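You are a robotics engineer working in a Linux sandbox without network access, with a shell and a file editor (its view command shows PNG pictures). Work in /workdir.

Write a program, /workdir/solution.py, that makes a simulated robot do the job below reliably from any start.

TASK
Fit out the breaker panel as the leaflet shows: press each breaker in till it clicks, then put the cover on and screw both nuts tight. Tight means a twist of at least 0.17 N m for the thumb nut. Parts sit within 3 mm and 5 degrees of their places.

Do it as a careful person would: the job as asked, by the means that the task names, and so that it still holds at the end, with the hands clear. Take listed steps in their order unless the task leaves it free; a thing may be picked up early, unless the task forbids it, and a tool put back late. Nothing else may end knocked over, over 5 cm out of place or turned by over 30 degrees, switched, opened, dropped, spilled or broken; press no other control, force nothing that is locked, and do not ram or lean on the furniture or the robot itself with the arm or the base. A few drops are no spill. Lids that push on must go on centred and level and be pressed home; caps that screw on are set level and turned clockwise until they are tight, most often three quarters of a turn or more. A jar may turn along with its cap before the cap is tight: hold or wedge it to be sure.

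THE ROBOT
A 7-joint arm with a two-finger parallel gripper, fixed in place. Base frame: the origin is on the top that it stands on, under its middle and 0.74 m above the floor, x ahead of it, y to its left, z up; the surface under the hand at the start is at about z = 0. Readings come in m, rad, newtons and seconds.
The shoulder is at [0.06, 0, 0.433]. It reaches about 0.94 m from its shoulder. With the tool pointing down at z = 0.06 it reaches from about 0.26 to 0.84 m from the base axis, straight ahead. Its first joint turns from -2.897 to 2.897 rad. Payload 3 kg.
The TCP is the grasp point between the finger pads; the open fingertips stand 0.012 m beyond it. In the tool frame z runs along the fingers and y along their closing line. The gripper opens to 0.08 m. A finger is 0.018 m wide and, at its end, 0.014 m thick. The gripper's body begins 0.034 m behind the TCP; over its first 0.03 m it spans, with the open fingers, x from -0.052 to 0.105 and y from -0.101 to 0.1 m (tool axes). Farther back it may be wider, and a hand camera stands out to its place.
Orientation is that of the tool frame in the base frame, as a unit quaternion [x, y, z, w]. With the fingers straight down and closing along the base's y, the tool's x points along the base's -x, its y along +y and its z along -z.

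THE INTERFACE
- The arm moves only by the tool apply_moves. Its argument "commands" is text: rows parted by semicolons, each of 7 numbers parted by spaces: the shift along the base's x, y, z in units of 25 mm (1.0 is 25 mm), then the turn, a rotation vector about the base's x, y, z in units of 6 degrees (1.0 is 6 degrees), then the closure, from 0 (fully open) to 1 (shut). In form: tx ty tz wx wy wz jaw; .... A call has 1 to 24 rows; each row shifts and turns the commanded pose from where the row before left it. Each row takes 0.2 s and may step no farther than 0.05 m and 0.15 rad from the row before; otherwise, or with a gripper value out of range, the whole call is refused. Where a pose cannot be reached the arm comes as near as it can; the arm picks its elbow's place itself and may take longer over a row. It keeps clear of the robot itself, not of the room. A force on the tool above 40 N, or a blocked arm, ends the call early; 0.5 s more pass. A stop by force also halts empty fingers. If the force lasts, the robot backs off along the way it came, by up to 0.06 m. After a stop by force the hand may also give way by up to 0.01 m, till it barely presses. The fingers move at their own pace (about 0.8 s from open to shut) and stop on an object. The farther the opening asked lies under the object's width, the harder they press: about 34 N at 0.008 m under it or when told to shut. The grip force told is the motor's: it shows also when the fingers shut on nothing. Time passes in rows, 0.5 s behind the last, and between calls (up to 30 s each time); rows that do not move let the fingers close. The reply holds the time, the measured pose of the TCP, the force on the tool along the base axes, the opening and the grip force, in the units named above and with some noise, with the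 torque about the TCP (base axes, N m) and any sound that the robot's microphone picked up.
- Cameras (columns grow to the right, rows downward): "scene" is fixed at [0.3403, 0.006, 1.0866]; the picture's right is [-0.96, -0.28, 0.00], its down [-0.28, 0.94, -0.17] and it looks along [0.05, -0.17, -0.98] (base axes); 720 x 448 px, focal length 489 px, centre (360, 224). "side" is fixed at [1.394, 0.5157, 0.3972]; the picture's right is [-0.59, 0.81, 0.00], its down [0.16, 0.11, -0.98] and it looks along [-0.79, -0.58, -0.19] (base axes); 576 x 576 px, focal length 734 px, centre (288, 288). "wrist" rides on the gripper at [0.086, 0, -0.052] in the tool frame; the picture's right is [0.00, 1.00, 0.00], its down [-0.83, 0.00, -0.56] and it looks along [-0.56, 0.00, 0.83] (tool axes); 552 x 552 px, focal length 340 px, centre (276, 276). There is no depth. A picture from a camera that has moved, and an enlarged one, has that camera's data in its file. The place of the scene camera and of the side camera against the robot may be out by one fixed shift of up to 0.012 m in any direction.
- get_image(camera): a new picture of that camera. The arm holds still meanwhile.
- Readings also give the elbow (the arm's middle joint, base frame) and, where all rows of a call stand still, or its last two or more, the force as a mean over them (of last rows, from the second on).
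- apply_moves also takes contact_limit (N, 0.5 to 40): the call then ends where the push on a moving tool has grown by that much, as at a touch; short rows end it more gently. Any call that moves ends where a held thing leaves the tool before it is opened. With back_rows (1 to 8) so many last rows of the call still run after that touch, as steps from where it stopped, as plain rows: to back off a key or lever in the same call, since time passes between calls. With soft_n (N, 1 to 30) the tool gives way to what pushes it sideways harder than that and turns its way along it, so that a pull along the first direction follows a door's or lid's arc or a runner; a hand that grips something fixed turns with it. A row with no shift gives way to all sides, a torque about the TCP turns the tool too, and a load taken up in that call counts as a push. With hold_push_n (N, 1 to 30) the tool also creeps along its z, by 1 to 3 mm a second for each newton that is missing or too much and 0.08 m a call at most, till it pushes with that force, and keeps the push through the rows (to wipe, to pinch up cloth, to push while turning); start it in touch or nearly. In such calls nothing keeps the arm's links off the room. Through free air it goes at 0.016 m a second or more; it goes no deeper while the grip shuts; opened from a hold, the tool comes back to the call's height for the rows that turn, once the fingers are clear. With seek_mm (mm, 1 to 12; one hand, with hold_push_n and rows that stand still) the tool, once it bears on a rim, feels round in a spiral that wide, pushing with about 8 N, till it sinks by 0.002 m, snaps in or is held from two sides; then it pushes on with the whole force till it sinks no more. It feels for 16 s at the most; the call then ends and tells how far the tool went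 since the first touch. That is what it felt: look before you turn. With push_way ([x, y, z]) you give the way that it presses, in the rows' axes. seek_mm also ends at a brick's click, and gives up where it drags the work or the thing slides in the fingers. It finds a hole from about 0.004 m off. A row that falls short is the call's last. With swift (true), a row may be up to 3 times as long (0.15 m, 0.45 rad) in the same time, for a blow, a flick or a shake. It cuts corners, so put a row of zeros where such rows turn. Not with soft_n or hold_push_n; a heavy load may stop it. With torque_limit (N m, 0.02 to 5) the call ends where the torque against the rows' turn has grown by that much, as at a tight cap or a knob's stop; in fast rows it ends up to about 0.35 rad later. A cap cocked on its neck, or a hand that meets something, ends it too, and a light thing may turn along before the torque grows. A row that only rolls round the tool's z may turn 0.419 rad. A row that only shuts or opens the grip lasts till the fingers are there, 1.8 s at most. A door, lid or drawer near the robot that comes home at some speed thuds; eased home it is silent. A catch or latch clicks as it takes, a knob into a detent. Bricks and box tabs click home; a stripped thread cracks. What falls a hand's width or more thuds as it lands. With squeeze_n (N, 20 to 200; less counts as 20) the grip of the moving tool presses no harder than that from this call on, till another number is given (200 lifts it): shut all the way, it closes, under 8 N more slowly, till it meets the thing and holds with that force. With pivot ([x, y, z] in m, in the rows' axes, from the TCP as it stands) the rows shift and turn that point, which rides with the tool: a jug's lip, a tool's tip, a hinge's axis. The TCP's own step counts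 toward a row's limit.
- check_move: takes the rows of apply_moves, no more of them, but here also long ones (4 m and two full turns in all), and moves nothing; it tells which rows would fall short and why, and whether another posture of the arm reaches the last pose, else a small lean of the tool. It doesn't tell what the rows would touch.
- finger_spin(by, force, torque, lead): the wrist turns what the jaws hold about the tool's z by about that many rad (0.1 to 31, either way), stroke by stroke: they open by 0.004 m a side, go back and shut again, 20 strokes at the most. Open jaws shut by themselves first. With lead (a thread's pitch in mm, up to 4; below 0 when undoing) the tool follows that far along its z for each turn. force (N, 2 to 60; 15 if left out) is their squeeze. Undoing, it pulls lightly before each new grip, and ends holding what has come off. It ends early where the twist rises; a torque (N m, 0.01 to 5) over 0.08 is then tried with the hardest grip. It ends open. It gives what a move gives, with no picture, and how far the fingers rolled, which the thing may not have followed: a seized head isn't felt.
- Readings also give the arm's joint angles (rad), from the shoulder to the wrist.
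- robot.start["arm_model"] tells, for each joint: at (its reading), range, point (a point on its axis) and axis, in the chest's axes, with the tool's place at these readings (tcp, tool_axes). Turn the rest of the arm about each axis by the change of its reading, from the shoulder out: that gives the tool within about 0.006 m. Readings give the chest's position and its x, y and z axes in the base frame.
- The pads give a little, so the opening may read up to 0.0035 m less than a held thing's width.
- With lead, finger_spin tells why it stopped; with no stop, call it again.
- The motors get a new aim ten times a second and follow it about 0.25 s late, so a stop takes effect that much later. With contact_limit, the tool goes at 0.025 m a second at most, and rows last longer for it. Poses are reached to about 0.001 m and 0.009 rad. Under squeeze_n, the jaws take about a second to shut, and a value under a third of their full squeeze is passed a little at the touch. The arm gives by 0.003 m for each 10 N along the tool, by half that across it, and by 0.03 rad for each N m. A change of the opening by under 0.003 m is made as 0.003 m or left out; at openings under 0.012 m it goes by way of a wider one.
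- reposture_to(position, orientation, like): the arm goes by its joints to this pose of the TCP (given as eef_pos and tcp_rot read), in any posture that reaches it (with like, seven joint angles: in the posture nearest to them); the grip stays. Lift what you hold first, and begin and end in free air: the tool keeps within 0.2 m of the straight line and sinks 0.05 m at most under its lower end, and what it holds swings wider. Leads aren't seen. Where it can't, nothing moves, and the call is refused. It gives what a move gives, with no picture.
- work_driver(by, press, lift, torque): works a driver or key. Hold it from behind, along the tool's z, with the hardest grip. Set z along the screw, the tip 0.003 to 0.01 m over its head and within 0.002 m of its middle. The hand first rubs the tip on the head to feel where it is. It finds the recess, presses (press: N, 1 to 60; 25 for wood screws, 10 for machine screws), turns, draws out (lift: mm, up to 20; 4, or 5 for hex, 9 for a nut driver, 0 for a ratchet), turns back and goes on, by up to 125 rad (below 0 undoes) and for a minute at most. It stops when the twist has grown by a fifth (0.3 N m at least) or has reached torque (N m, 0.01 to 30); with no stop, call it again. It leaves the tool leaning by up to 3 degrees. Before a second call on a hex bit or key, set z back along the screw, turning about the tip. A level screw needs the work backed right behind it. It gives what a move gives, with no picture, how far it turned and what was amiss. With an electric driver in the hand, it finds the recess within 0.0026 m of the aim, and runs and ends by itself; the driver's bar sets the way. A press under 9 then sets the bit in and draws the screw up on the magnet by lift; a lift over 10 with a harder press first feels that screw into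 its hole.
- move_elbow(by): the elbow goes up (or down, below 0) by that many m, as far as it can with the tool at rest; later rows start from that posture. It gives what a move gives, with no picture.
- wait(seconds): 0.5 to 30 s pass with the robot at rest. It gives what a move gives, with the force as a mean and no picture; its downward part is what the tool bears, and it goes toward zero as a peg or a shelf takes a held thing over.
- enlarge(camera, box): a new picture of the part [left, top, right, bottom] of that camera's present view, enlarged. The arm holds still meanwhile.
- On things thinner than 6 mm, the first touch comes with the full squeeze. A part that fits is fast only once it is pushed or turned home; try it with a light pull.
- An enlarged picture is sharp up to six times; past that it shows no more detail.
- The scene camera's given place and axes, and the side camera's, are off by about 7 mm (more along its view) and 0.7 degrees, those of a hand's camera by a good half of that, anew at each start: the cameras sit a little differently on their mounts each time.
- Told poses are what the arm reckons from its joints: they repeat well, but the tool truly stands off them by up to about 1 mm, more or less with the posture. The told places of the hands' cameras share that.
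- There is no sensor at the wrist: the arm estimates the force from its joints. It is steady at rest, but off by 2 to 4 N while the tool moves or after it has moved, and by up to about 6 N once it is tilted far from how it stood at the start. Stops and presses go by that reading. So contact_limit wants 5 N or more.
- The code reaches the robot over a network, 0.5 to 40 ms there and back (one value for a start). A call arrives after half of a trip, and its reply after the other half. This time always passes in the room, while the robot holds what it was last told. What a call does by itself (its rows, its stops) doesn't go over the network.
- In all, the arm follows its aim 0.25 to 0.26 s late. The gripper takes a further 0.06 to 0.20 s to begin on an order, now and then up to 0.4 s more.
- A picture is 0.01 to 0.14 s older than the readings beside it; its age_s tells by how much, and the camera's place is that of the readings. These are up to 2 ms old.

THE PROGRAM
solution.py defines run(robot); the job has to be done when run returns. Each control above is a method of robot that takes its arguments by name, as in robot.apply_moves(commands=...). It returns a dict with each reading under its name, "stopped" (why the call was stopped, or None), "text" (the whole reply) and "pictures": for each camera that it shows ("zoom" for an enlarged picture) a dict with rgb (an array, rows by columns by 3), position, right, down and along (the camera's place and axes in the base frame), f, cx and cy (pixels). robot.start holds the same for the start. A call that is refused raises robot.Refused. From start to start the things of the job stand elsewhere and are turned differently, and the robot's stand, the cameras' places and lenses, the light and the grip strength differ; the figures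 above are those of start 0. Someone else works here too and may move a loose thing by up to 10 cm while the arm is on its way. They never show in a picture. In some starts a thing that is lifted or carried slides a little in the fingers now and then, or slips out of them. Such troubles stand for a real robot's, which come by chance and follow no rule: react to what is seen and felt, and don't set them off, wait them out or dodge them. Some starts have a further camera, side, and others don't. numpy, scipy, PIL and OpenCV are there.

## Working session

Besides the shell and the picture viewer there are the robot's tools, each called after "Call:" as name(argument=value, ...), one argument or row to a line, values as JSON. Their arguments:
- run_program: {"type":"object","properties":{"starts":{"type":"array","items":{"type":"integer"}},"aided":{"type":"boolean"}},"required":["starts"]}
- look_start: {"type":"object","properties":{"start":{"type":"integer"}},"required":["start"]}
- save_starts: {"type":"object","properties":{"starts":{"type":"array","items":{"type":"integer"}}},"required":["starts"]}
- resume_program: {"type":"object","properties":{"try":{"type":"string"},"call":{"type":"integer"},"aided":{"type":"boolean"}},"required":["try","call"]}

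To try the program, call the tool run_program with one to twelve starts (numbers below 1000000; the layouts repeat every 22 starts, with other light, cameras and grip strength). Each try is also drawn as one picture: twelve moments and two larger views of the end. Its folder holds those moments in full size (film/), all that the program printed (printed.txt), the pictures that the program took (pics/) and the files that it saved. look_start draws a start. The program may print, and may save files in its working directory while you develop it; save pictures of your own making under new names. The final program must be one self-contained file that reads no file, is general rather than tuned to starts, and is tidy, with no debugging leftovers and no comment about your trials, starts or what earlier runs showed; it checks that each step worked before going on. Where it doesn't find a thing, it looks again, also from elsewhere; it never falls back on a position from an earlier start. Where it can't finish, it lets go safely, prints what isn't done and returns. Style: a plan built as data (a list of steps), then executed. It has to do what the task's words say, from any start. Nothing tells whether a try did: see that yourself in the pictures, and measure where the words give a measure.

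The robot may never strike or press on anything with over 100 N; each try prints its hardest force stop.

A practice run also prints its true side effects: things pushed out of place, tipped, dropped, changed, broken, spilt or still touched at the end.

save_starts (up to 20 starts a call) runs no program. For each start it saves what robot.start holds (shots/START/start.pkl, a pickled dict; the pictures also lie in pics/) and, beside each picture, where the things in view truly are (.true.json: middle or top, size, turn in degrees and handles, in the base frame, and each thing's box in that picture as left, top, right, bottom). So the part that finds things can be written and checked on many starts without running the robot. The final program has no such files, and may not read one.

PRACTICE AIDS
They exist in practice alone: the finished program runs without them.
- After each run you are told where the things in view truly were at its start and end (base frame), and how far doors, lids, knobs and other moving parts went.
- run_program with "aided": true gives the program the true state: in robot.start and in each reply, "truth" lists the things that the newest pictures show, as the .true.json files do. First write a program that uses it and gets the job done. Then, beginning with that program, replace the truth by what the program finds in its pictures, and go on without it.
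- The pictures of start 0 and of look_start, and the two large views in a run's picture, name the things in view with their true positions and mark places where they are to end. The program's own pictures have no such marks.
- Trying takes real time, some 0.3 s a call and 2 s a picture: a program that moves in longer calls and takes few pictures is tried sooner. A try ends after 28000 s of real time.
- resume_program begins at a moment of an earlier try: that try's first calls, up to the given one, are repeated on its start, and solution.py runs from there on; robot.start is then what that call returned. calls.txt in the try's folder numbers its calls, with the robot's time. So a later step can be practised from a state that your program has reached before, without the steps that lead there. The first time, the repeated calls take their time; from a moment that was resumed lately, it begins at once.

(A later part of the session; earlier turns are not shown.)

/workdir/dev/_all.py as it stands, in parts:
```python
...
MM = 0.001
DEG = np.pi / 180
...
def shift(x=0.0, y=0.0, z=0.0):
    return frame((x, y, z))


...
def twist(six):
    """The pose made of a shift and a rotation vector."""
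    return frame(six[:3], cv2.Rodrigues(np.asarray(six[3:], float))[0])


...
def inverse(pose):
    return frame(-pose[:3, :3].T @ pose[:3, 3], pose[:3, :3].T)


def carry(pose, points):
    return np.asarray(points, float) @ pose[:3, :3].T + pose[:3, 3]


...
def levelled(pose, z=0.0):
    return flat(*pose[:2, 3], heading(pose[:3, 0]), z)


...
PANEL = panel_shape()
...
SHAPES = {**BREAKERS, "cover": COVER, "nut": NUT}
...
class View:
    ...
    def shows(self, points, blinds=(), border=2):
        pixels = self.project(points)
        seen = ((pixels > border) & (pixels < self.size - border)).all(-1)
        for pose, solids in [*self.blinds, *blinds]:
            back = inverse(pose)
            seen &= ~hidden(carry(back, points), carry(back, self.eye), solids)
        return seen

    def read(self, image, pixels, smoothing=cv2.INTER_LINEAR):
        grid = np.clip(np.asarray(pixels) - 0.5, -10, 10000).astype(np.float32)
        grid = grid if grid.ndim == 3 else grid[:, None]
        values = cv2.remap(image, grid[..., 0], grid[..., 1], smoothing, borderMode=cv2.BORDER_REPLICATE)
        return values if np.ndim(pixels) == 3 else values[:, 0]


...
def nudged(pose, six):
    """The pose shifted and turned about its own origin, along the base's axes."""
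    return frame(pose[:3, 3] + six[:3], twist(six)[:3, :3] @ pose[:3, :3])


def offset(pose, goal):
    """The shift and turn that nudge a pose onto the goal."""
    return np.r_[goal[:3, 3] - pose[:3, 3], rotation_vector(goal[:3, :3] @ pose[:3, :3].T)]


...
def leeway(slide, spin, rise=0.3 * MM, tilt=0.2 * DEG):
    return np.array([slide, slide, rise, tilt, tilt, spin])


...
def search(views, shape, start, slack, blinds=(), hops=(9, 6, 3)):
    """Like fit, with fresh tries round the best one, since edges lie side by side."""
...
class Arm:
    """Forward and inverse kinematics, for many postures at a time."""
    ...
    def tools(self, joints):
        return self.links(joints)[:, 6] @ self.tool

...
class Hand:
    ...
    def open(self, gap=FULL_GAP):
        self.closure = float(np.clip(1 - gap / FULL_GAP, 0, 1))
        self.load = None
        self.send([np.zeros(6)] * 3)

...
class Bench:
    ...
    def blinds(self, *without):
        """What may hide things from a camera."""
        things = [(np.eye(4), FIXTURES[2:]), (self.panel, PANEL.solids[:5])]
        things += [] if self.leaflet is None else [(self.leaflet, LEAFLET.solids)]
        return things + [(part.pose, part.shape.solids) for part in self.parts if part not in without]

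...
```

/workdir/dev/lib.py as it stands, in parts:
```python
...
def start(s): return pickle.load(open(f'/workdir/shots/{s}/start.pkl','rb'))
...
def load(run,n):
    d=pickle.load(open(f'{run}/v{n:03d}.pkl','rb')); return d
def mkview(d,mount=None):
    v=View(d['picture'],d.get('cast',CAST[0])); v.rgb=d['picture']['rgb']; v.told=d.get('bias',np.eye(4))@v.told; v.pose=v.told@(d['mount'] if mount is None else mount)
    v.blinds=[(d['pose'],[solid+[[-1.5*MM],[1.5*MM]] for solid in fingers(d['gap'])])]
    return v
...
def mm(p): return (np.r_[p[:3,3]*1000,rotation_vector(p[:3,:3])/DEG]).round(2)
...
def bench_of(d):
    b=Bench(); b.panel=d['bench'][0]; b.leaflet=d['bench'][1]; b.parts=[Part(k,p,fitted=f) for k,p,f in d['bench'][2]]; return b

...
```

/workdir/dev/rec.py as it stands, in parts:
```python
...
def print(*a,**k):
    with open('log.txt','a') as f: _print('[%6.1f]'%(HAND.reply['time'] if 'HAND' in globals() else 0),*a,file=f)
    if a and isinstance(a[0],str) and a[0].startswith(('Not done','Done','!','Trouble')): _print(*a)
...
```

```bash
cd /workdir && cat > dev/t_58.py <<'E'
exec(open('dev/lib.py').read())
import sys
run='runs/059_start62'
P=load(run,45)['bench'][0]
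out=[]
for n in list(range(1,130)):
    d=load(run,n)
    if d['picture']['f']>400: continue
    v=mkview(d,load(run,45)['mount']); b=bench_of(load(run,max(n,30)))
    bl=b.blinds()[2:]
    if d['load']: bl=bl+[(d['pose']@d['load'][0],SHAPES[d['load'][1]].solids)]
    f=max((search([v],PANEL,P@shift(x*MM,y*MM),leeway(4*MM,1*DEG,4*MM,1*DEG),bl,(4,)) for x,y in((0,0),(3,3),(-3,3),(3,-3),(-3,-3))),key=lambda f:f.support)
    if f.points>250 and f.support>.88:
        print(n,round(f.support,2),f.points,mm(f.pose),d['joints'].round(1),flush=True); out.append((n,v.told,inverse(v.pose)@f.pose,d['joints']))
pickle.dump(out,open('dev/o62.pkl','wb')); print(mm(load(run,45)['bias']))
E
python3 dev/t_58.py; grep -h calibrated runs/04[34]_*/log.txt
```

```text
1 0.95 633 [ 248.57 -292.67    1.39   -0.07    0.56 -179.89] [-1.  -0.3  0.   2.7  0.   1.1  0. ]
2 0.94 791 [ 248.67 -293.53    0.94   -0.15   -0.26 -179.71] [-1.  -0.1 -0.   2.9 -0.   0.4  1.6]
3 0.93 903 [ 248.72 -292.73    0.92   -0.02    0.75 -179.76] [-0.9 -0.1 -0.1  2.9 -0.   0.4  0. ]
5 0.94 880 [ 247.98 -293.35    1.03   -1.09    0.05 -179.78] [-0.9 -0.1 -0.1  2.9 -0.   0.4 -3.1]
10 0.95 426 [ 247.28 -293.31    1.05    0.79   -0.79  179.92] [-1.3 -0.1 -0.   2.7 -0.5  1.1 -0.5]
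11 0.97 484 [ 247.46 -294.66    1.13   -0.34    0.5  -179.98] [-0.5 -0.2 -0.   2.7  0.   1.2  0. ]
15 0.93 320 [ 247.8  -294.23    0.93   -0.48    0.42 -179.93] [-0.4  0.1  0.1  2.3  0.1  1.   0.1]
20 0.92 415 [ 247.71 -293.35    1.55   -0.09    0.52 -179.89] [-0.8  0.4  0.   1.9  0.1  1.1  0.2]
26 0.89 348 [ 248.88 -294.81    3.65    0.53   -0.    179.71] [ 0.3  0.8  0.   2.  -0.7  1.5 -0.2]
29 0.9 274 [ 249.05 -293.11    1.5     0.34   -0.36  179.97] [ 0.1  0.2 -0.2  2.8  0.3  0.1  1.7]
32 0.95 428 [ 248.69 -293.76    1.22   -0.47    0.8  -179.78] [-1.1  0.2  0.2  2.7 -0.2  0.3 -0.7]
33 0.94 724 [ 247.26 -293.03    1.92   -0.64    0.76 -179.94] [-1.  -0.   0.2  2.6 -0.3  0.9 -0.6]
34 0.92 603 [ 248.11 -294.45    2.18   -0.65    0.65 -179.89] [-0.7  0.2 -0.   2.5 -0.3  0.7 -0.5]
37 0.96 526 [ 248.5  -293.78    1.19   -0.64    0.98 -179.8 ] [-1.1  0.2  0.2  2.7 -0.2  0.2 -0.7]
38 0.97 394 [ 248.56 -294.05    1.13   -0.49    0.99 -179.78] [-1.   0.3  0.1  2.7 -0.3  0.1 -0.6]
39 0.95 393 [ 249.   -293.51    1.01   -0.48    0.85 -179.77] [-0.6  0.2 -0.2  2.7  0.2  0.3 -1. ]
40 0.94 336 [ 249.36 -293.54    0.81   -0.49    1.32 -179.77] [-0.7  0.4 -0.   2.6  0.4  0.1 -1.1]
41 0.95 524 [ 249.34 -293.13    0.97   -0.4     1.25 -179.75] [-0.6  0.2 -0.2  2.7  0.3  0.2 -1. ]
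48 0.94 531 [ 248.94 -293.23    1.04   -0.42    0.95 -179.78] [-1.2  0.1  0.3  2.8 -0.2  0.2 -0.8]
49 0.95 426 [ 248.76 -293.84    0.98   -0.58    0.93 -179.8 ] [-1.   0.4  0.   2.7 -0.3  0.  -0.7]
50 0.95 687 [ 248.63 -293.58    0.94   -0.53    1.01 -179.78] [-1.2  0.2  0.2  2.8 -0.2  0.2 -0.8]
51 0.97 298 [ 253.95 -294.91    0.67   -0.16    0.31 -179.79] [-0.9  0.5  0.5  2.4  2.5 -0.4  1.4]
54 0.95 283 [ 251.21 -298.08    2.18   -0.45   -0.61 -179.79] [-0.2  0.5 -0.5  2.4 -2.5 -0.4 -0. ]
55 0.92 506 [ 247.35 -295.34    2.54    0.86   -0.22  179.97] [-0.1  0.  -0.1  2.5 -0.4  1.1 -0.4]
58 0.91 384 [ 248.41 -295.34    2.33    0.66   -0.22  179.97] [-0.3  0.2 -0.   2.5 -0.5  0.9 -0.3]
59 0.94 391 [ 248.62 -294.12    0.16   -0.49    0.78 -179.85] [-0.5 -0.  -0.1  2.9 -0.2  0.3 -0.4]
60 0.94 411 [ 253.96 -295.25    1.61    0.01    0.02 -179.77] [-0.9  0.3  0.5  2.5  2.6 -0.4  1.1]
61 0.89 410 [ 254.85 -293.2    -1.06    1.06    0.51 -179.66] [ 0.   0.2  0.1  2.6  2.5 -0.4 -0.9]
62 0.95 440 [ 249.52 -292.91    1.18   -0.61    1.17 -179.69] [-0.9 -0.1 -0.   2.8  0.5  0.5 -2.4]
64 0.88 572 [ 248.1  -296.19    4.05   -0.85   -0.42 -179.56] [-0.6  0.1  0.   2.4 -0.   0.9 -3.2]
65 0.93 517 [ 247.89 -293.83    2.39   -1.02    0.36 -179.55] [-0.7  0.  -0.2  2.6  0.3  0.8 -2.6]
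67 0.88 328 [ 248.42 -293.79    0.68   -0.19    0.5  -179.98] [-0.7  0.3  0.   2.4  0.2  1.   0.2]
70 0.95 339 [ 249.   -293.24    1.97   -0.93    1.11 -179.62] [-0.9  0.   0.2  2.7  0.3  0.6 -2.6]
71 0.93 324 [ 248.77 -298.08    0.81   -0.41   -0.03 -179.76] [-1.1  0.1 -0.1  2.7 -2.5 -0.4  0.8]
73 0.9 541 [ 248.68 -293.37    1.08    0.1     0.46 -179.93] [-0.7  0.  -0.1  2.6  0.2  1.1  0.1]
75 0.95 730 [ 248.37 -293.2     1.64   -0.12    0.46 -179.9 ] [-0.8 -0.1 -0.2  2.7  0.   0.8  0. ]
76 0.89 447 [ 248.04 -293.75    1.5    -0.11    0.44 -179.87] [-0.6  0.2 -0.   2.2 -0.   0.9 -0.1]
79 0.93 637 [ 248.31 -292.83    2.53   -0.12    0.57 -179.88] [-1.1  0.3 -0.   2.2 -0.   0.9 -0.1]
80 0.94 320 [ 247.66 -293.01    2.16   -0.13    0.56 -179.94] [-0.8  0.5  0.   1.9 -0.1  1.1 -0.2]
82 0.88 452 [ 249.15 -293.21    1.68    0.4     0.37 -179.96] [-1.6 -0.2 -0.1  2.9 -0.   1.  -0. ]
84 0.91 530 [ 248.96 -292.64    2.58   -0.03    0.68 -179.9 ] [-1.5  0.2 -0.1  2.4 -0.   1.2 -0. ]
87 0.94 400 [ 248.87 -292.16    3.33    0.17    0.76 -179.87] [-1.6  0.2 -0.   2.4  0.   0.9 -0. ]
88 0.91 476 [ 248.89 -295.7     3.38   -0.66   -0.47 -179.7 ] [-0.3 -0.  -0.   2.8 -0.2  0.7 -3.4]
89 0.92 272 [ 247.92 -295.91    3.67   -0.52   -0.17 -179.7 ] [-0.4  0.4 -0.   2.2  0.1  0.9 -3.1]
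90 0.91 477 [ 248.41 -294.98    1.51    0.57   -0.65  179.99] [-0.4  0.3 -0.   2.5 -0.3  0.9 -0.2]
91 0.96 445 [ 250.09 -292.29   -0.23   -0.07    1.1  -179.84] [ 1.3  0.9 -1.5  2.9  1.4  1.  -1. ]
92 0.98 359 [ 253.92 -295.49    0.94    0.02    0.25 -179.75] [-0.8  0.2  0.4  2.6  2.6 -0.3  1.6]
96 0.95 412 [ 249.64 -298.37    0.65   -0.28   -1.2  -179.74] [-0.6  0.4 -0.5  2.3 -2.7 -0.5 -1.5]
98 0.94 585 [ 249.17 -297.89    0.82   -0.38   -1.19 -179.72] [-0.7  0.5 -0.4  2.3 -2.6 -0.4 -1.6]
99 0.94 668 [ 247.91 -294.3     1.55   -0.69    0.76 -179.89] [-0.8  0.2 -0.1  2.7 -0.4  0.6 -0.5]
107 0.95 552 [ 248.8  -297.68    0.47   -0.3     0.02 -179.7 ] [-0.5  0.4 -0.7  2.4 -2.5 -0.5  1.4]
108 0.92 469 [ 248.93 -297.33    0.3    -0.34    0.15 -179.74] [-0.8  0.6 -0.4  2.4 -2.3 -0.3  1.2]
109 0.95 481 [ 248.68 -297.6     0.55   -0.3     0.1  -179.74] [-0.5  0.5 -0.7  2.4 -2.4 -0.4  1.4]
110 0.95 464 [ 248.82 -297.26    0.33   -0.35    0.15 -179.76] [-0.8  0.6 -0.4  2.4 -2.3 -0.3  1.1]
111 0.94 595 [ 248.53 -297.54    0.48   -0.44    0.13 -179.75] [-0.5  0.5 -0.7  2.4 -2.4 -0.5  1.3]
112 0.95 820 [ 248.29 -295.59    1.78    0.94   -0.49  179.97] [-0.6  0.2 -0.1  2.7 -0.9  0.7 -0.4]
113 0.93 816 [ 249.61 -297.84    1.23   -0.77   -0.81 -179.98] [-1.5  0.2  0.3  2.7 -2.6 -0.  -0.7]
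114 0.96 696 [ 247.05 -294.98    2.06    1.06   -0.27  179.86] [-0.7 -0.1  0.1  2.7 -0.7  0.9 -0.6]
117 0.92 823 [ 248.26 -295.35    2.      0.92   -0.45  179.96] [-0.7  0.2  0.   2.7 -0.9  0.7 -0.4]
118 0.89 834 [ 248.03 -293.11    0.98   -0.86    0.93 -179.82] [-1.   0.  -0.1  2.9 -0.4  0.2 -1.3]
119 0.94 773 [ 248.91 -293.01    1.08    0.06    0.82 -179.77] [-0.9  0.  -0.1  2.9  0.   0.4 -0. ]
120 0.93 599 [ 248.64 -297.49    0.55   -0.4     0.15 -179.77] [-0.5  0.5 -0.7  2.4 -2.4 -0.5  1.3]
121 0.94 490 [ 248.51 -297.43    0.23   -0.29    0.1  -179.71] [-0.4  0.5 -0.7  2.4 -2.4 -0.5  1.4]
122 0.95 531 [ 249.29 -298.01    0.21   -0.11    0.03 -179.72] [-0.6  0.4 -0.5  2.3 -2.7 -0.5  1.6]
123 0.94 469 [ 249.13 -297.34    0.46   -0.22    0.09 -179.77] [-0.8  0.6 -0.4  2.3 -2.4 -0.3  1.3]
124 0.95 534 [ 248.75 -297.69    0.43   -0.26    0.05 -179.72] [-0.5  0.5 -0.6  2.4 -2.5 -0.5  1.4]
125 0.93 466 [ 248.98 -297.32    0.42   -0.33    0.17 -179.75] [-0.8  0.6 -0.4  2.4 -2.3 -0.3  1.2]
126 0.95 539 [ 248.62 -297.48    0.49   -0.26    0.07 -179.71] [-0.5  0.5 -0.7  2.4 -2.4 -0.5  1.4]
127 0.96 471 [ 248.8  -297.08    0.31   -0.28    0.12 -179.75] [-0.7  0.6 -0.5  2.4 -2.3 -0.3  1.2]
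[ 1.29  0.29 -0.2   0.    0.    0.  ]
[  54.4] calibrated 10 [ 1.16  1.04  5.3   0.15  0.05 -0.06] [ 300.24 -294.95    0.12   -0.05    0.05  179.97]
[  58.9] calibrated 9 [ 5.55 -3.58 -0.51  0.16  0.36  0.02] [ 349.74 -294.87    1.1    -0.1    -0.03 -179.99]
[  61.6] calibrated 10 [ 3.88 -0.89 -0.18 -0.06 -0.06 -0.06] [ 350.26 -295.67    1.37    0.15   -0.12 -179.98]
[  64.5] calibrated 8 [-0.57  0.03 -8.53  0.02 -0.01 -0.04] [ 500.11 -243.99    0.99   -0.29   -0.13 -179.96]
[  61.1] calibrated 10 [ 5.41  0.82  2.35 -0.31 -0.13 -0.1 ] [ 527.36  180.36    0.88    0.06   -0.08 -135.03]
[  54.7] calibrated 8 [-1.13  0.76  0.64 -0.26 -0.28 -0.33] [ 249.69 -295.56    0.39   -0.01    0.1   179.97]
[  53.2] calibrated 10 [ 1.9   3.71  3.33  0.29 -0.31 -0.01] [ 527.38  178.58    0.66    0.06   -0.09 -135.18]
[  58.1] calibrated 8 [ 3.13 -0.5   3.77  0.09  0.12  0.02] [ 299.84 -295.56    0.68    0.03    0.32  179.95]
[  55.2] calibrated 10 [-0.02 -2.49  1.82 -0.25 -0.04 -0.16] [ 525.9   108.67    1.02   -0.29    0.03 -135.07]
[  56.8] calibrated [-1.53  3.12  1.41 -0.18  0.12  0.05] [ 350.3  -295.18    0.67    0.06    0.08  179.99]
[  49.9] calibrated [-1.74 -0.72  2.34 -0.35  0.33  0.11] [ 598.16  180.15    0.59    0.04   -0.06 -135.  ]
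[  56.0] calibrated [ 0.56 -1.18 -1.28  0.2   0.25  0.28] [ 299.82 -244.6     0.96   -0.13    0.03 -179.98]
[  50.9] calibrated [ 0.17  3.59 -1.01  0.2   0.13  0.39] [ 300.4  -295.15    0.81   -0.05    0.14  179.99]
[  50.9] calibrated [-2.57 -0.84 -4.28 -0.24 -0.12 -0.08] [ 526.44  179.55   -0.4    -0.03   -0.04 -135.15]
[  51.9] calibrated [ 0.09 -0.38 -7.49  0.06  0.4  -0.09] [ 526.57  109.72    0.35   -0.05   -0.   -135.07]
[  54.2] calibrated [ 1.62  0.11  4.57 -0.28  0.21  0.11] [ 527.05  108.81    0.67   -0.05    0.04 -135.12]
[  67.4] calibrated [ 0.2  -2.5  13.12 -0.08 -0.02  0.34] [ 398.85 -245.1     2.      0.14    0.13  179.76]
[  56.1] calibrated [ 2.13  1.95  1.02 -0.31  0.53 -0.29] [ 527.05  108.77    0.79   -0.14   -0.11 -135.15]
[  52.3] calibrated [-5.55  3.64  1.    0.02 -0.62 -0.23] [ 527.39  110.12    1.49    0.01    0.03 -135.05]
[  52.0] calibrated [ 0.97  2.71  0.64 -0.01 -0.39 -0.04] [294.78 250.22   1.05  -0.     0.1  -90.02]
```

```bash
cd /workdir && cat > dev/t_59.py <<'E'
exec(open('dev/lib.py').read())
from scipy.optimize import least_squares
out=pickle.load(open('dev/o62.pkl','rb'))
d=load('runs/059_start62',45); P=d['bench'][0]
class R: pass
r=R(); r.start=start(18); arm=Arm(r.start)
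def res(x,sel,joints=False):
    o=[]
    for n,told,c,q in sel:
        if joints: told=arm.tools(q+x[12:])[0]@inverse(arm.tools(q)[0])@told
        e=offset(nudged(P,x[6:12]),told@twist(x[:6])@c); o.append(np.r_[e[:3]/MM,e[3:]/DEG*2])
    return np.r_[np.concatenate(o),x[12:]/DEG*.3]
for joints in (False,True):
    s=least_squares(res,np.zeros(19),args=(out,joints),x_scale=1e-3)
    print(mm(twist(s.x[:6])),mm(nudged(P,s.x[6:12])),s.x[12:]/DEG); R_=s.fun[:-7].reshape(-1,6); print('rms',R_.std(0))
    for (n,_,_,q),e in list(zip(out,R_))[::3]: print(n,e.round(1),q.round(1))
E
python3 dev/t_59.py
```

```text
[ 1.66  2.08 -8.52 -0.03 -0.06  0.43] [ 249.49 -294.84    3.39   -0.33    0.1  -179.84] [0. 0. 0. 0. 0. 0. 0.]
rms [1.24  1.652 0.667 0.525 0.36  0.121]
1 [-0.6  0.5  0.1  0.1  0.2 -0. ] [-1.  -0.3  0.   2.7  0.   1.1  0. ]
5 [-2.   2.1 -0.1  0.5  0.5 -0. ] [-0.9 -0.1 -0.1  2.9 -0.   0.4 -3.1]
15 [-0.4 -0.7  0.9 -0.3  0.4 -0.1] [-0.4  0.1  0.1  2.3  0.1  1.   0.1]
29 [-0.6  1.1  1.2  0.5  0.7 -0.5] [ 0.1  0.2 -0.2  2.8  0.3  0.1  1.7]
34 [ 0.   0.5  0.7  0.   0.2 -0. ] [-0.7  0.2 -0.   2.5 -0.3  0.7 -0.5]
39 [ 0.2  1.6 -0.1  0.3  0.   0. ] [-0.6  0.2 -0.2  2.7  0.2  0.3 -1. ]
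48 [ 0.2  1.9 -0.1  0.4 -0.1  0. ] [-1.2  0.1  0.3  2.8 -0.2  0.2 -0.8]
51 [ 3.7  0.5 -1.2  0.6 -0.8 -0. ] [-0.9  0.5  0.5  2.4  2.5 -0.4  1.4]
58 [ 0.8  0.5  0.7 -0.3 -0.1 -0.1] [-0.3  0.2 -0.   2.5 -0.5  0.9 -0.3]
61 [ 5.   1.7 -1.3  0.3 -1.1  0.1] [ 0.   0.2  0.1  2.6  2.5 -0.4 -0.9]
65 [-1.6  1.4  0.9  0.5  0.3  0.3] [-0.7  0.  -0.2  2.6  0.3  0.8 -2.6]
71 [-1.  -3.   0.2 -0.6 -0.4 -0.1] [-1.1  0.1 -0.1  2.7 -2.5 -0.4  0.8]
76 [-0.2  0.1  0.5 -0.3 -0.1  0. ] [-0.6  0.2 -0.   2.2 -0.   0.9 -0.1]
82 [-0.1  0.1 -1.   0.1 -0.3  0. ] [-1.6 -0.2 -0.1  2.9 -0.   1.  -0. ]
88 [-1.2 -0.7  1.7 -0.1  0.6 -0. ] [-0.3 -0.  -0.   2.8 -0.2  0.7 -3.4]
91 [ 1.4  2.3 -0.5  0.6 -0.2 -0.1] [ 1.3  0.9 -1.5  2.9  1.4  1.  -1. ]
98 [-1.1 -3.5 -0.3 -1.   0.3  0.1] [-0.7  0.5 -0.4  2.3 -2.6 -0.4 -1.6]
108 [ 0.  -1.8 -0.7 -0.6 -0.2  0.1] [-0.8  0.6 -0.4  2.4 -2.3 -0.3  1.2]
111 [-0.3 -2.3 -0.5 -0.7 -0.   0.1] [-0.5  0.5 -0.7  2.4 -2.4 -0.5  1.3]
114 [-0.5  0.7  0.3 -0.2  0.4 -0.3] [-0.7 -0.1  0.1  2.7 -0.7  0.9 -0.6]
119 [ 0.1  1.1 -0.1  0.4  0.   0.1] [-0.9  0.  -0.1  2.9  0.   0.4 -0. ]
122 [ 0.5 -3.  -0.8 -0.8 -0.5  0.1] [-0.6  0.4 -0.5  2.3 -2.7 -0.5  1.6]
125 [ 0.1 -1.8 -0.6 -0.6 -0.2  0.1] [-0.8  0.6 -0.4  2.4 -2.3 -0.3  1.2]
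[ 1.26  0.34 -6.28  0.1  -0.05  0.35] [ 249.22 -294.69    0.74    0.11   -0.1   179.94] [-0.    -0.098 -0.088  0.148  0.201 -0.4    0.027]
rms [0.198 0.225 0.241 0.197 0.165 0.099]
1 [ 0.4  0.  -0.2 -0.1 -0.   0. ] [-1.  -0.3  0.   2.7  0.   1.1  0. ]
5 [-0.   0.1  0.  -0.2  0.  -0. ] [-0.9 -0.1 -0.1  2.9 -0.   0.4 -3.1]
15 [-0.2 -0.  -0.2 -0.2  0.2 -0.1] [-0.4  0.1  0.1  2.3  0.1  1.   0.1]
29 [-0.3  0.8  0.4  0.5  0.2 -0.6] [ 0.1  0.2 -0.2  2.8  0.3  0.1  1.7]
34 [ 0.1 -0.3  0.3 -0.2  0.   0.1] [-0.7  0.2 -0.   2.5 -0.3  0.7 -0.5]
39 [ 0.1 -0.2 -0.1 -0.3  0.1 -0. ] [-0.6  0.2 -0.2  2.7  0.2  0.3 -1. ]
48 [ 0.2  0.1 -0.  -0.1 -0.  -0. ] [-1.2  0.1  0.3  2.8 -0.2  0.2 -0.8]
51 [0.  0.2 0.1 0.4 0.3 0. ] [-0.9  0.5  0.5  2.4  2.5 -0.4  1.4]
58 [ 0.   0.1 -0.  -0.1 -0.2  0. ] [-0.3  0.2 -0.   2.5 -0.5  0.9 -0.3]
61 [-0.2  0.3  0.   0.1 -0.1 -0.1] [ 0.   0.2  0.1  2.6  2.5 -0.4 -0.9]
65 [-0.  -0.3  0.3 -0.2 -0.   0.2] [-0.7  0.  -0.2  2.6  0.3  0.8 -2.6]
71 [-0.3 -0.1  0.2  0.1 -0.2 -0. ] [-1.1  0.1 -0.1  2.7 -2.5 -0.4  0.8]
76 [ 0.1 -0.1 -0.3 -0.4 -0.3  0.1] [-0.6  0.2 -0.   2.2 -0.   0.9 -0.1]
82 [ 0.3 -0.2 -0.4 -0.3 -0.2  0.1] [-1.6 -0.2 -0.1  2.9 -0.   1.  -0. ]
88 [ 0.3 -0.2  0.2  0.  -0.1 -0. ] [-0.3 -0.  -0.   2.8 -0.2  0.7 -3.4]
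91 [ 0.2  0.1  0.2  0.1 -0.  -0.1] [ 1.3  0.9 -1.5  2.9  1.4  1.  -1. ]
98 [-0.1 -0.2  0.3 -0.   0.1  0.1] [-0.7  0.5 -0.4  2.3 -2.6 -0.4 -1.6]
108 [ 0.2 -0.1 -0.1  0.1  0.   0. ] [-0.8  0.6 -0.4  2.4 -2.3 -0.3  1.2]
111 [ 0.1 -0.1 -0.   0.1  0.1 -0. ] [-0.5  0.5 -0.7  2.4 -2.4 -0.5  1.3]
114 [-0.2  0.1 -0.1 -0.1  0.1 -0. ] [-0.7 -0.1  0.1  2.7 -0.7  0.9 -0.6]
119 [-0.  -0.   0.   0.1  0.   0. ] [-0.9  0.  -0.1  2.9  0.   0.4 -0. ]
122 [-0.  -0.2 -0.3  0.1 -0.1  0.1] [-0.6  0.4 -0.5  2.3 -2.7 -0.5  1.6]
125 [ 0.2 -0.1  0.   0.1  0.  -0. ] [-0.8  0.6 -0.4  2.4 -2.3 -0.3  1.2]
```

```bash
cd /workdir && cat > dev/t_60.py <<'E'
exec(open('dev/lib.py').read())
import sys
runs=sorted(glob.glob('runs/04[34]_start*'))[int(sys.argv[1])::2]
for run in runs:
    N=len(glob.glob(run+'/v*.pkl'))
    if N<60: continue
    e=load(run,50); P=e['bench'][0]; out=[]
    for n in range(1,N+1):
        d=load(run,n)
        if d['picture']['f']>400: continue
        v=mkview(d,e['mount']); b=bench_of(load(run,max(n,35)))
        if any(p.kind=='cover' and p.fitted for p in b.parts): break
        if v.shows(carry(P,PANEL.edges).mean(1)).mean()<.3: continue
        bl=b.blinds()[2:]
        if d['load']: bl=bl+[(d['pose']@d['load'][0],SHAPES[d['load'][1]].solids)]
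        for x,y in((0,0),(3,3),(-3,-3)):
            f=search([v],PANEL,P@shift(x*MM,y*MM),leeway(4*MM,1*DEG,4*MM,1*DEG),bl,(4,))
            if f.support>.88 or f.points<250: break
        if f.points>250 and f.support>.88: out.append((n,v.told,inverse(v.pose)@f.pose,d['joints']))
    pickle.dump((out,P,e['mount']),open('dev/o_%s.pkl'%run.split('start')[1],'wb')); print(run,len(out),flush=True)
E
(OMP_NUM_THREADS=1 timeout 570 python3 dev/t_60.py 0 & OMP_NUM_THREADS=1 timeout 570 python3 dev/t_60.py 1; wait)
```

```text
runs/043_start35 28
runs/043_start36 30
runs/043_start37 36
runs/043_start39 33
runs/043_start38 22
runs/043_start41 31
runs/043_start43 27
runs/044_start45 30
runs/043_start40 15
runs/044_start47 14
runs/044_start49 30
runs/043_start42 2
runs/044_start51 15
runs/044_start44 34
runs/044_start55 31
runs/044_start46 31
runs/044_start48 34
runs/044_start50 31
runs/044_start52 26
runs/044_start54 42
```

```bash
cd /workdir && sed -n 1,153p src/c_vision.py; sed -n 60,104p src/a_head.py
```

```text
# ---------------------------------------------------------------- pictures and edge fitting

def hidden(points, eye, solids):
    """Which points lie behind one of the boxes, seen from the eye."""
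    solids = np.asarray(solids) + [[0.3 * MM], [-0.3 * MM]]
    way = eye - points
    way[np.abs(way) < 1e-9] = 1e-9
    enter, leave = 0.0, 1.0
    for k in range(3):
        low, high = ((solids[:, side, k, None] - points[:, k]) / way[:, k] for side in (0, 1))
        enter, leave = np.maximum(enter, np.minimum(low, high)), np.minimum(leave, np.maximum(low, high))
    return (enter < leave).any(0)


def ramp(value, low, high):
    return np.clip((value - low) / (high - low), 0, 1)


class View:
    """A picture, its camera, and the things that block its sight as (pose, boxes)."""

    def __init__(self, picture, cast=0.0):
        rgb = np.asarray(picture["rgb"], np.float32)
        self.size = np.array(rgb.shape[1::-1])
        self.cast = cast
        self.focal = float(picture["f"])
        self.centre = np.array([picture["cx"], picture["cy"]], float)
        axes = np.array([picture["right"], picture["down"], picture["along"]]).T
        self.told = frame(picture["position"], Rotation.from_matrix(axes).as_matrix())
        self.pose = self.told
        self.blinds = []
        smooth = cv2.GaussianBlur(rgb, (0, 0), 0.7)
        self.tone = np.sqrt(smooth + 8)
        red, green, blue = np.log(smooth + 12).transpose(2, 0, 1)
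        # Lightness, red against blue, and green against both: a colour cast only shifts these.
        self.tint = np.dstack([(red + green + blue) / 3, red - blue, 2 * green - red - blue])

    @property
    def eye(self):
        return self.pose[:3, 3]

    @cached_property
    def colours(self):
        """How much each pixel looks like each kind of part, and like a breaker's grey body."""
        light, warm, green = (self.tint - np.float32(self.cast)).transpose(2, 0, 1)
        gold = ramp(green, 0.17, 0.37) * ramp(warm, 0.5, 0.8)
        bounce = 0.17 * ramp(-light, -4.3, -3.8)      # a face in the shade takes on the table's colour
        return {"red": ramp(-green, 0.3, 0.5), "green": ramp(green, 0.25, 0.45) * ramp(-warm, -0.5, -0.3),
                "blue": ramp(-warm, 0.28, 0.52) * ramp(-green, -0.4, -0.2), "yellow": gold, "nut": gold, "cover": gold,
                "body": ramp(bounce - warm, -0.24, -0.1) * ramp(warm, -0.6, -0.4) * ramp(-np.abs(green), -0.4, -0.25)}

    def within(self, pose):
        """The same view, told in the frame of a pose."""
        moved = copy(self)
        moved.pose = inverse(pose) @ self.pose
        moved.blinds = [(inverse(pose) @ place, solids) for place, solids in self.blinds]
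        return moved

    def project(self, points):
        local = carry(inverse(self.pose), points)
        return self.centre + self.focal * local[..., :2] / np.maximum(local[..., 2:], 1e-4)

    def on_level(self, pixels, z):
        pixels = np.asarray(pixels, float)
        rays = np.concatenate([(pixels - self.centre) / self.focal, np.ones(pixels.shape[:-1] + (1,))], -1)
        rays = rays @ self.pose[:3, :3].T
        return self.eye + rays * (z - self.eye[2]) / np.minimum(rays[..., 2:], -1e-3)

    def scale(self, point):
        """Pixels to the metre at that point."""
        return self.focal / max((point - self.eye) @ self.pose[:3, 2], 0.02)

    def shows(self, points, blinds=(), border=2):
        pixels = self.project(points)
        seen = ((pixels > border) & (pixels < self.size - border)).all(-1)
        for pose, solids in [*self.blinds, *blinds]:
            back = inverse(pose)
            seen &= ~hidden(carry(back, points), carry(back, self.eye), solids)
        return seen

    def read(self, image, pixels, smoothing=cv2.INTER_LINEAR):
        grid = np.clip(np.asarray(pixels) - 0.5, -10, 10000).astype(np.float32)
        grid = grid if grid.ndim == 3 else grid[:, None]
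        values = cv2.remap(image, grid[..., 0], grid[..., 1], smoothing, borderMode=cv2.BORDER_REPLICATE)
        return values if np.ndim(pixels) == 3 else values[:, 0]


def match_edges(view, shape, pose, reach, blinds):
    """Points on the model's visible edges with the picture's edge that lies within reach of each."""
    edges = carry(pose, shape.edges)
    ends = view.project(edges)
    counts = np.clip(np.linalg.norm(ends[:, 1] - ends[:, 0], axis=1) / 4, 1, 70).astype(int)
    which = np.repeat(np.arange(len(edges)), counts)
    share = np.concatenate([(np.arange(n) + 0.5) / n for n in counts])[:, None]
    span = edges[which, 1] - edges[which, 0]
    points = edges[which, 0] + share * span
    seen = view.shows(points, [(pose, shape.solids), *blinds], reach + 2)
    points, span, rounded = points[seen], span[seen], which[seen] < shape.rounded
    if len(points) < 8:
        return None
    pixels = view.project(points)
    along = view.project(points + 1e-3 * span) - pixels
    along /= np.linalg.norm(along, axis=1, keepdims=True) + 1e-12
    across = along[:, ::-1] * [-1, 1]
    steps = np.arange(-reach - 1, reach + 1.01, 0.5)
    track = pixels[:, None] + steps[:, None] * across[:, None]
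    profile = sum(view.read(view.tone, track + side * along[:, None], cv2.INTER_CUBIC) for side in (-1.3, 0, 1.3))
    slope = np.linalg.norm(profile[:, 2:] - profile[:, :-2], axis=2) / 3
    inner, steps = slope[:, 1:-1], steps[2:-2]
    merit = np.sqrt(inner) * np.exp(-(steps / reach) ** 2) * (inner >= slope[:, :-2]) * (inner > slope[:, 2:])
    best, rows = merit.argmax(1), np.arange(len(points))
    before, peak, after = slope[rows, best], slope[rows, best + 1], slope[rows, best + 2]
    aside = steps[best] + np.clip(0.25 * (before - after) / np.minimum(before - 2 * peak + after, -1e-6), -0.5, 0.5)
    weight = ramp(peak, 0.1, 0.45) * (merit.max(1) > 0)
    model, eye = carry(inverse(pose), points), carry(inverse(pose), view.eye)
    # Where a rounded edge is not an outline, its place in the picture depends on the light.
    trust = np.where(rounded & hidden(model + 0.03 * (model - eye), eye, shape.solids), 0.1, 1)
    return model, pixels + aside[:, None] * across, across, weight, trust


def edge_errors(view, pose, matches):
    """Misses in pixels, and how they change as the thing or the camera shifts and turns."""
    model, found, across = matches[:3]
    points = carry(pose, model)
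    local = carry(inverse(view.pose), points)
    flat_on = local[:, :2] / local[:, 2:]
    miss = ((view.centre + view.focal * flat_on - found) * across).sum(1)
    pull = np.column_stack([across, -(across * flat_on).sum(1)]) * view.focal / local[:, 2:]
    in_base = pull @ view.pose[:3, :3].T
    return (miss, np.hstack([in_base, np.cross(points - pose[:3, 3], in_base)]),
            -np.hstack([pull, np.cross(local, pull)]))


def nudged(pose, six):
    """The pose shifted and turned about its own origin, along the base's axes."""
    return frame(pose[:3, 3] + six[:3], twist(six)[:3, :3] @ pose[:3, :3])


def offset(pose, goal):
    """The shift and turn that nudge a pose onto the goal."""
    return np.r_[goal[:3, 3] - pose[:3, 3], rotation_vector(goal[:3, :3] @ pose[:3, :3].T)]


@dataclass
class Fit:
    pose: np.ndarray
    support: float = 0.0     # share of the visible model edges that the picture confirms
    points: int = 0


def leeway(slide, spin, rise=0.3 * MM, tilt=0.2 * DEG):
    return np.array([slide, slide, rise, tilt, tilt, spin])

    """The pose made of a shift and a rotation vector."""
    return frame(six[:3], cv2.Rodrigues(np.asarray(six[3:], float))[0])


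def flat(x, y, yaw, z=0.0):
    return shift(x, y, z) @ turn(Z, yaw)


def inverse(pose):
    return frame(-pose[:3, :3].T @ pose[:3, 3], pose[:3, :3].T)


def carry(pose, points):
    return np.asarray(points, float) @ pose[:3, :3].T + pose[:3, 3]


def rotation_vector(axes):
    return Rotation.from_matrix(axes).as_rotvec()


def apart(a, b):
    """Distance and angle between two poses."""
    cosine = (np.trace(a[:3, :3].T @ b[:3, :3]) - 1) / 2
    return np.linalg.norm(a[:3, 3] - b[:3, 3]), np.arccos(np.clip(cosine, -1, 1))


def near(a, b, distance, angle):
    off, askew = apart(a, b)
    return off <= distance and askew <= angle


def between(a, b, share):
    swing = rotation_vector(b[:3, :3] @ a[:3, :3].T) * share
    return frame(a[:3, 3] + share * (b[:3, 3] - a[:3, 3]),
                 Rotation.from_rotvec(swing).as_matrix() @ a[:3, :3])


def heading(v):
    return np.arctan2(v[1], v[0])


def levelled(pose, z=0.0):
    return flat(*pose[:2, 3], heading(pose[:3, 0]), z)
```

```bash
cd /workdir && cat > dev/t_61.py <<'E'
exec(open('dev/lib.py').read())
from scipy.optimize import least_squares
np.set_printoptions(precision=2,suppress=True,linewidth=220)
D={int(f[6:-4]):pickle.load(open(f,'rb')) for f in glob.glob('dev/o_*.pkl')}
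d=load('runs/059_start62',45); D[62]=(pickle.load(open('dev/o62.pkl','rb')),d['bench'][0],d['mount'])
class R: pass
r=R(); r.start=start(18); arm=Arm(r.start)
def errs(x,sel,P):
    o=[]
    for n,told,c,q in sel:
        told=arm.tools(q+x[12:])[0]@inverse(arm.tools(q)[0])@told
        e=offset(nudged(P,x[6:12]),told@twist(x[:6])@c); o.append(np.r_[e[:3]/MM/.25,e[3:]/DEG/.1])
    return np.array(o)
def res(x,sel,P,s):
    return np.r_[errs(x,sel,P).ravel(),x[12:]/DEG/s,x[8]/MM/.75,x[9:11]/DEG/.05,x[:3]/MM/4,x[3:6]/DEG/.3]
for s,(out,P,mount) in sorted(D.items()):
    if len(out)<14: continue
    P=levelled(P)
    a=least_squares(res,np.zeros(19),args=(out,P,.2),x_scale=1e-3,loss='soft_l1'); b=least_squares(res,np.zeros(19),args=(out,P,1e-4),x_scale=1e-3,loss='soft_l1')
    f=lambda x:np.linalg.norm(errs(x,out,P)[:,:3],axis=1)*.25
    first=[o for o in out if o[0]<=5]+[o for o in out if 5<o[0]<=30][:4]
    c=least_squares(res,np.zeros(19),args=(first,P,.2),x_scale=1e-3,loss='soft_l1'); e=least_squares(res,np.zeros(19),args=(first,P,1e-4),x_scale=1e-3,loss='soft_l1')
    st=lambda x:'%.2f/%.2f'%(np.sqrt((f(x)**2).mean()),f(x).max())
    print(s,len(out),'flips',sum(abs(o[3][4])>1.5 for o in out),a.x[13:18]/DEG,'z %.2f'%(a.x[8]/MM),'all:',st(a.x),'none:',st(b.x),'| first',len(first),c.x[13:18]/DEG,st(c.x),'none:',st(e.x),flush=True)
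E
python3 dev/t_61.py
```

```text
35 28 flips 3 [-0.01 -0.1  -0.04 -0.06  0.06] z 0.52 all: 0.23/0.43 none: 0.33/0.53 | first 9 [ 0.   -0.06 -0.03 -0.09  0.04] 0.32/0.68 none: 0.38/0.70
36 30 flips 0 [ 0.02  0.02 -0.05  0.07  0.01] z 0.43 all: 0.34/1.09 none: 0.40/1.24 | first 8 [ 0.03  0.1  -0.02  0.08 -0.03] 0.43/1.15 none: 0.47/1.39
37 36 flips 0 [ 0.13  0.03 -0.03  0.03  0.04] z 0.84 all: 0.55/1.39 none: 0.58/1.41 | first 9 [ 0.12  0.01 -0.03  0.02  0.04] 0.56/1.41 none: 0.61/1.52
38 22 flips 0 [ 0.06 -0.06 -0.04 -0.02 -0.11] z 0.37 all: 0.49/1.28 none: 0.52/1.40 | first 8 [ 0.06 -0.02  0.01 -0.03 -0.2 ] 0.52/1.20 none: 0.58/1.53
39 33 flips 0 [ 0.01  0.03  0.01  0.03 -0.01] z 0.66 all: 0.45/1.44 none: 0.46/1.50 | first 9 [ 0.07  0.13  0.01  0.04 -0.07] 0.62/1.70 none: 0.49/1.48
40 15 flips 1 [ 0.04 -0.02 -0.02  0.   -0.05] z -0.11 all: 0.57/1.57 none: 0.59/1.55 | first 7 [ 0.08  0.04 -0.06  0.03  0.04] 0.71/1.71 none: 0.64/1.72
41 31 flips 0 [-0.01  0.09 -0.    0.03  0.04] z 0.61 all: 0.27/0.49 none: 0.29/0.60 | first 9 [-0.04  0.15  0.05  0.02 -0.  ] 0.35/0.73 none: 0.36/0.91
43 27 flips 0 [-0.06 -0.13  0.15 -0.17 -0.3 ] z 0.09 all: 0.34/1.03 none: 0.75/2.09 | first 9 [-0.06 -0.12  0.11 -0.12 -0.28] 0.41/0.99 none: 0.85/2.08
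44 34 flips 2 [ 0.04 -0.06 -0.04  0.04  0.03] z 0.48 all: 0.43/1.23 none: 0.47/1.43 | first 9 [ 0.06 -0.13 -0.05  0.04  0.03] 0.52/1.43 none: 0.57/1.76
45 30 flips 0 [ 0.07  0.01  0.02  0.01 -0.01] z -0.23 all: 1.01/5.30 none: 1.02/5.31 | first 9 [ 0.04 -0.01 -0.01  0.03  0.01] 1.02/5.31 none: 1.05/5.46
46 31 flips 9 [ 0.01  0.   -0.01  0.    0.01] z 0.83 all: 0.30/1.03 none: 0.30/0.98 | first 9 [-0.08  0.04  0.09  0.01 -0.03] 0.57/1.24 none: 0.32/0.97
47 14 flips 0 [ 0.02 -0.02 -0.07  0.03  0.1 ] z 1.01 all: 0.19/0.32 none: 0.25/0.51 | first 8 [ 0.02  0.02 -0.08  0.04  0.1 ] 0.24/0.40 none: 0.28/0.48
48 34 flips 0 [-0.    0.02  0.01  0.02 -0.02] z 0.07 all: 0.60/1.41 none: 0.63/1.61 | first 9 [ 0.01  0.21 -0.08  0.01  0.06] 0.84/1.99 none: 0.72/1.79
49 30 flips 0 [-0.   -0.07  0.   -0.06  0.  ] z 0.33 all: 0.30/0.90 none: 0.37/1.08 | first 9 [-0.03  0.01  0.01 -0.04 -0.02] 0.38/1.18 none: 0.45/1.33
50 31 flips 1 [-0.03 -0.06 -0.04  0.06 -0.02] z 0.70 all: 0.63/2.26 none: 0.69/2.42 | first 9 [ 0.01 -0.03 -0.1   0.06  0.01] 0.69/2.44 none: 0.70/2.48
51 15 flips 0 [ 0.14  0.08 -0.04 -0.02 -0.11] z -0.09 all: 0.80/2.83 none: 0.82/2.78 | first 6 [ 0.16  0.12 -0.09 -0.06 -0.11] 1.01/3.76 none: 0.90/2.81
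52 26 flips 0 [-0.11 -0.04  0.04 -0.08 -0.01] z 0.03 all: 0.56/1.74 none: 0.58/1.63 | first 9 [-0.04  0.11 -0.05 -0.06  0.03] 0.58/1.60 none: 0.63/1.61
54 42 flips 0 [ 0.09 -0.01 -0.01 -0.11 -0.07] z 0.25 all: 0.39/1.38 none: 0.52/1.74 | first 9 [ 0.03  0.07  0.   -0.11 -0.06] 0.50/1.63 none: 0.53/1.66
55 31 flips 11 [-0.01 -0.01 -0.01 -0.    0.01] z 0.88 all: 0.28/0.79 none: 0.28/0.76 | first 7 [-0.02  0.04  0.02 -0.06 -0.02] 0.54/1.03 none: 0.32/0.69
62 69 flips 22 [-0.1  -0.09  0.14  0.2  -0.4 ] z 0.72 all: 0.38/1.23 none: 2.23/5.63 | first 8 [-0.12 -0.08  0.13  0.28 -0.36] 0.66/1.13 none: 2.78/6.64
```

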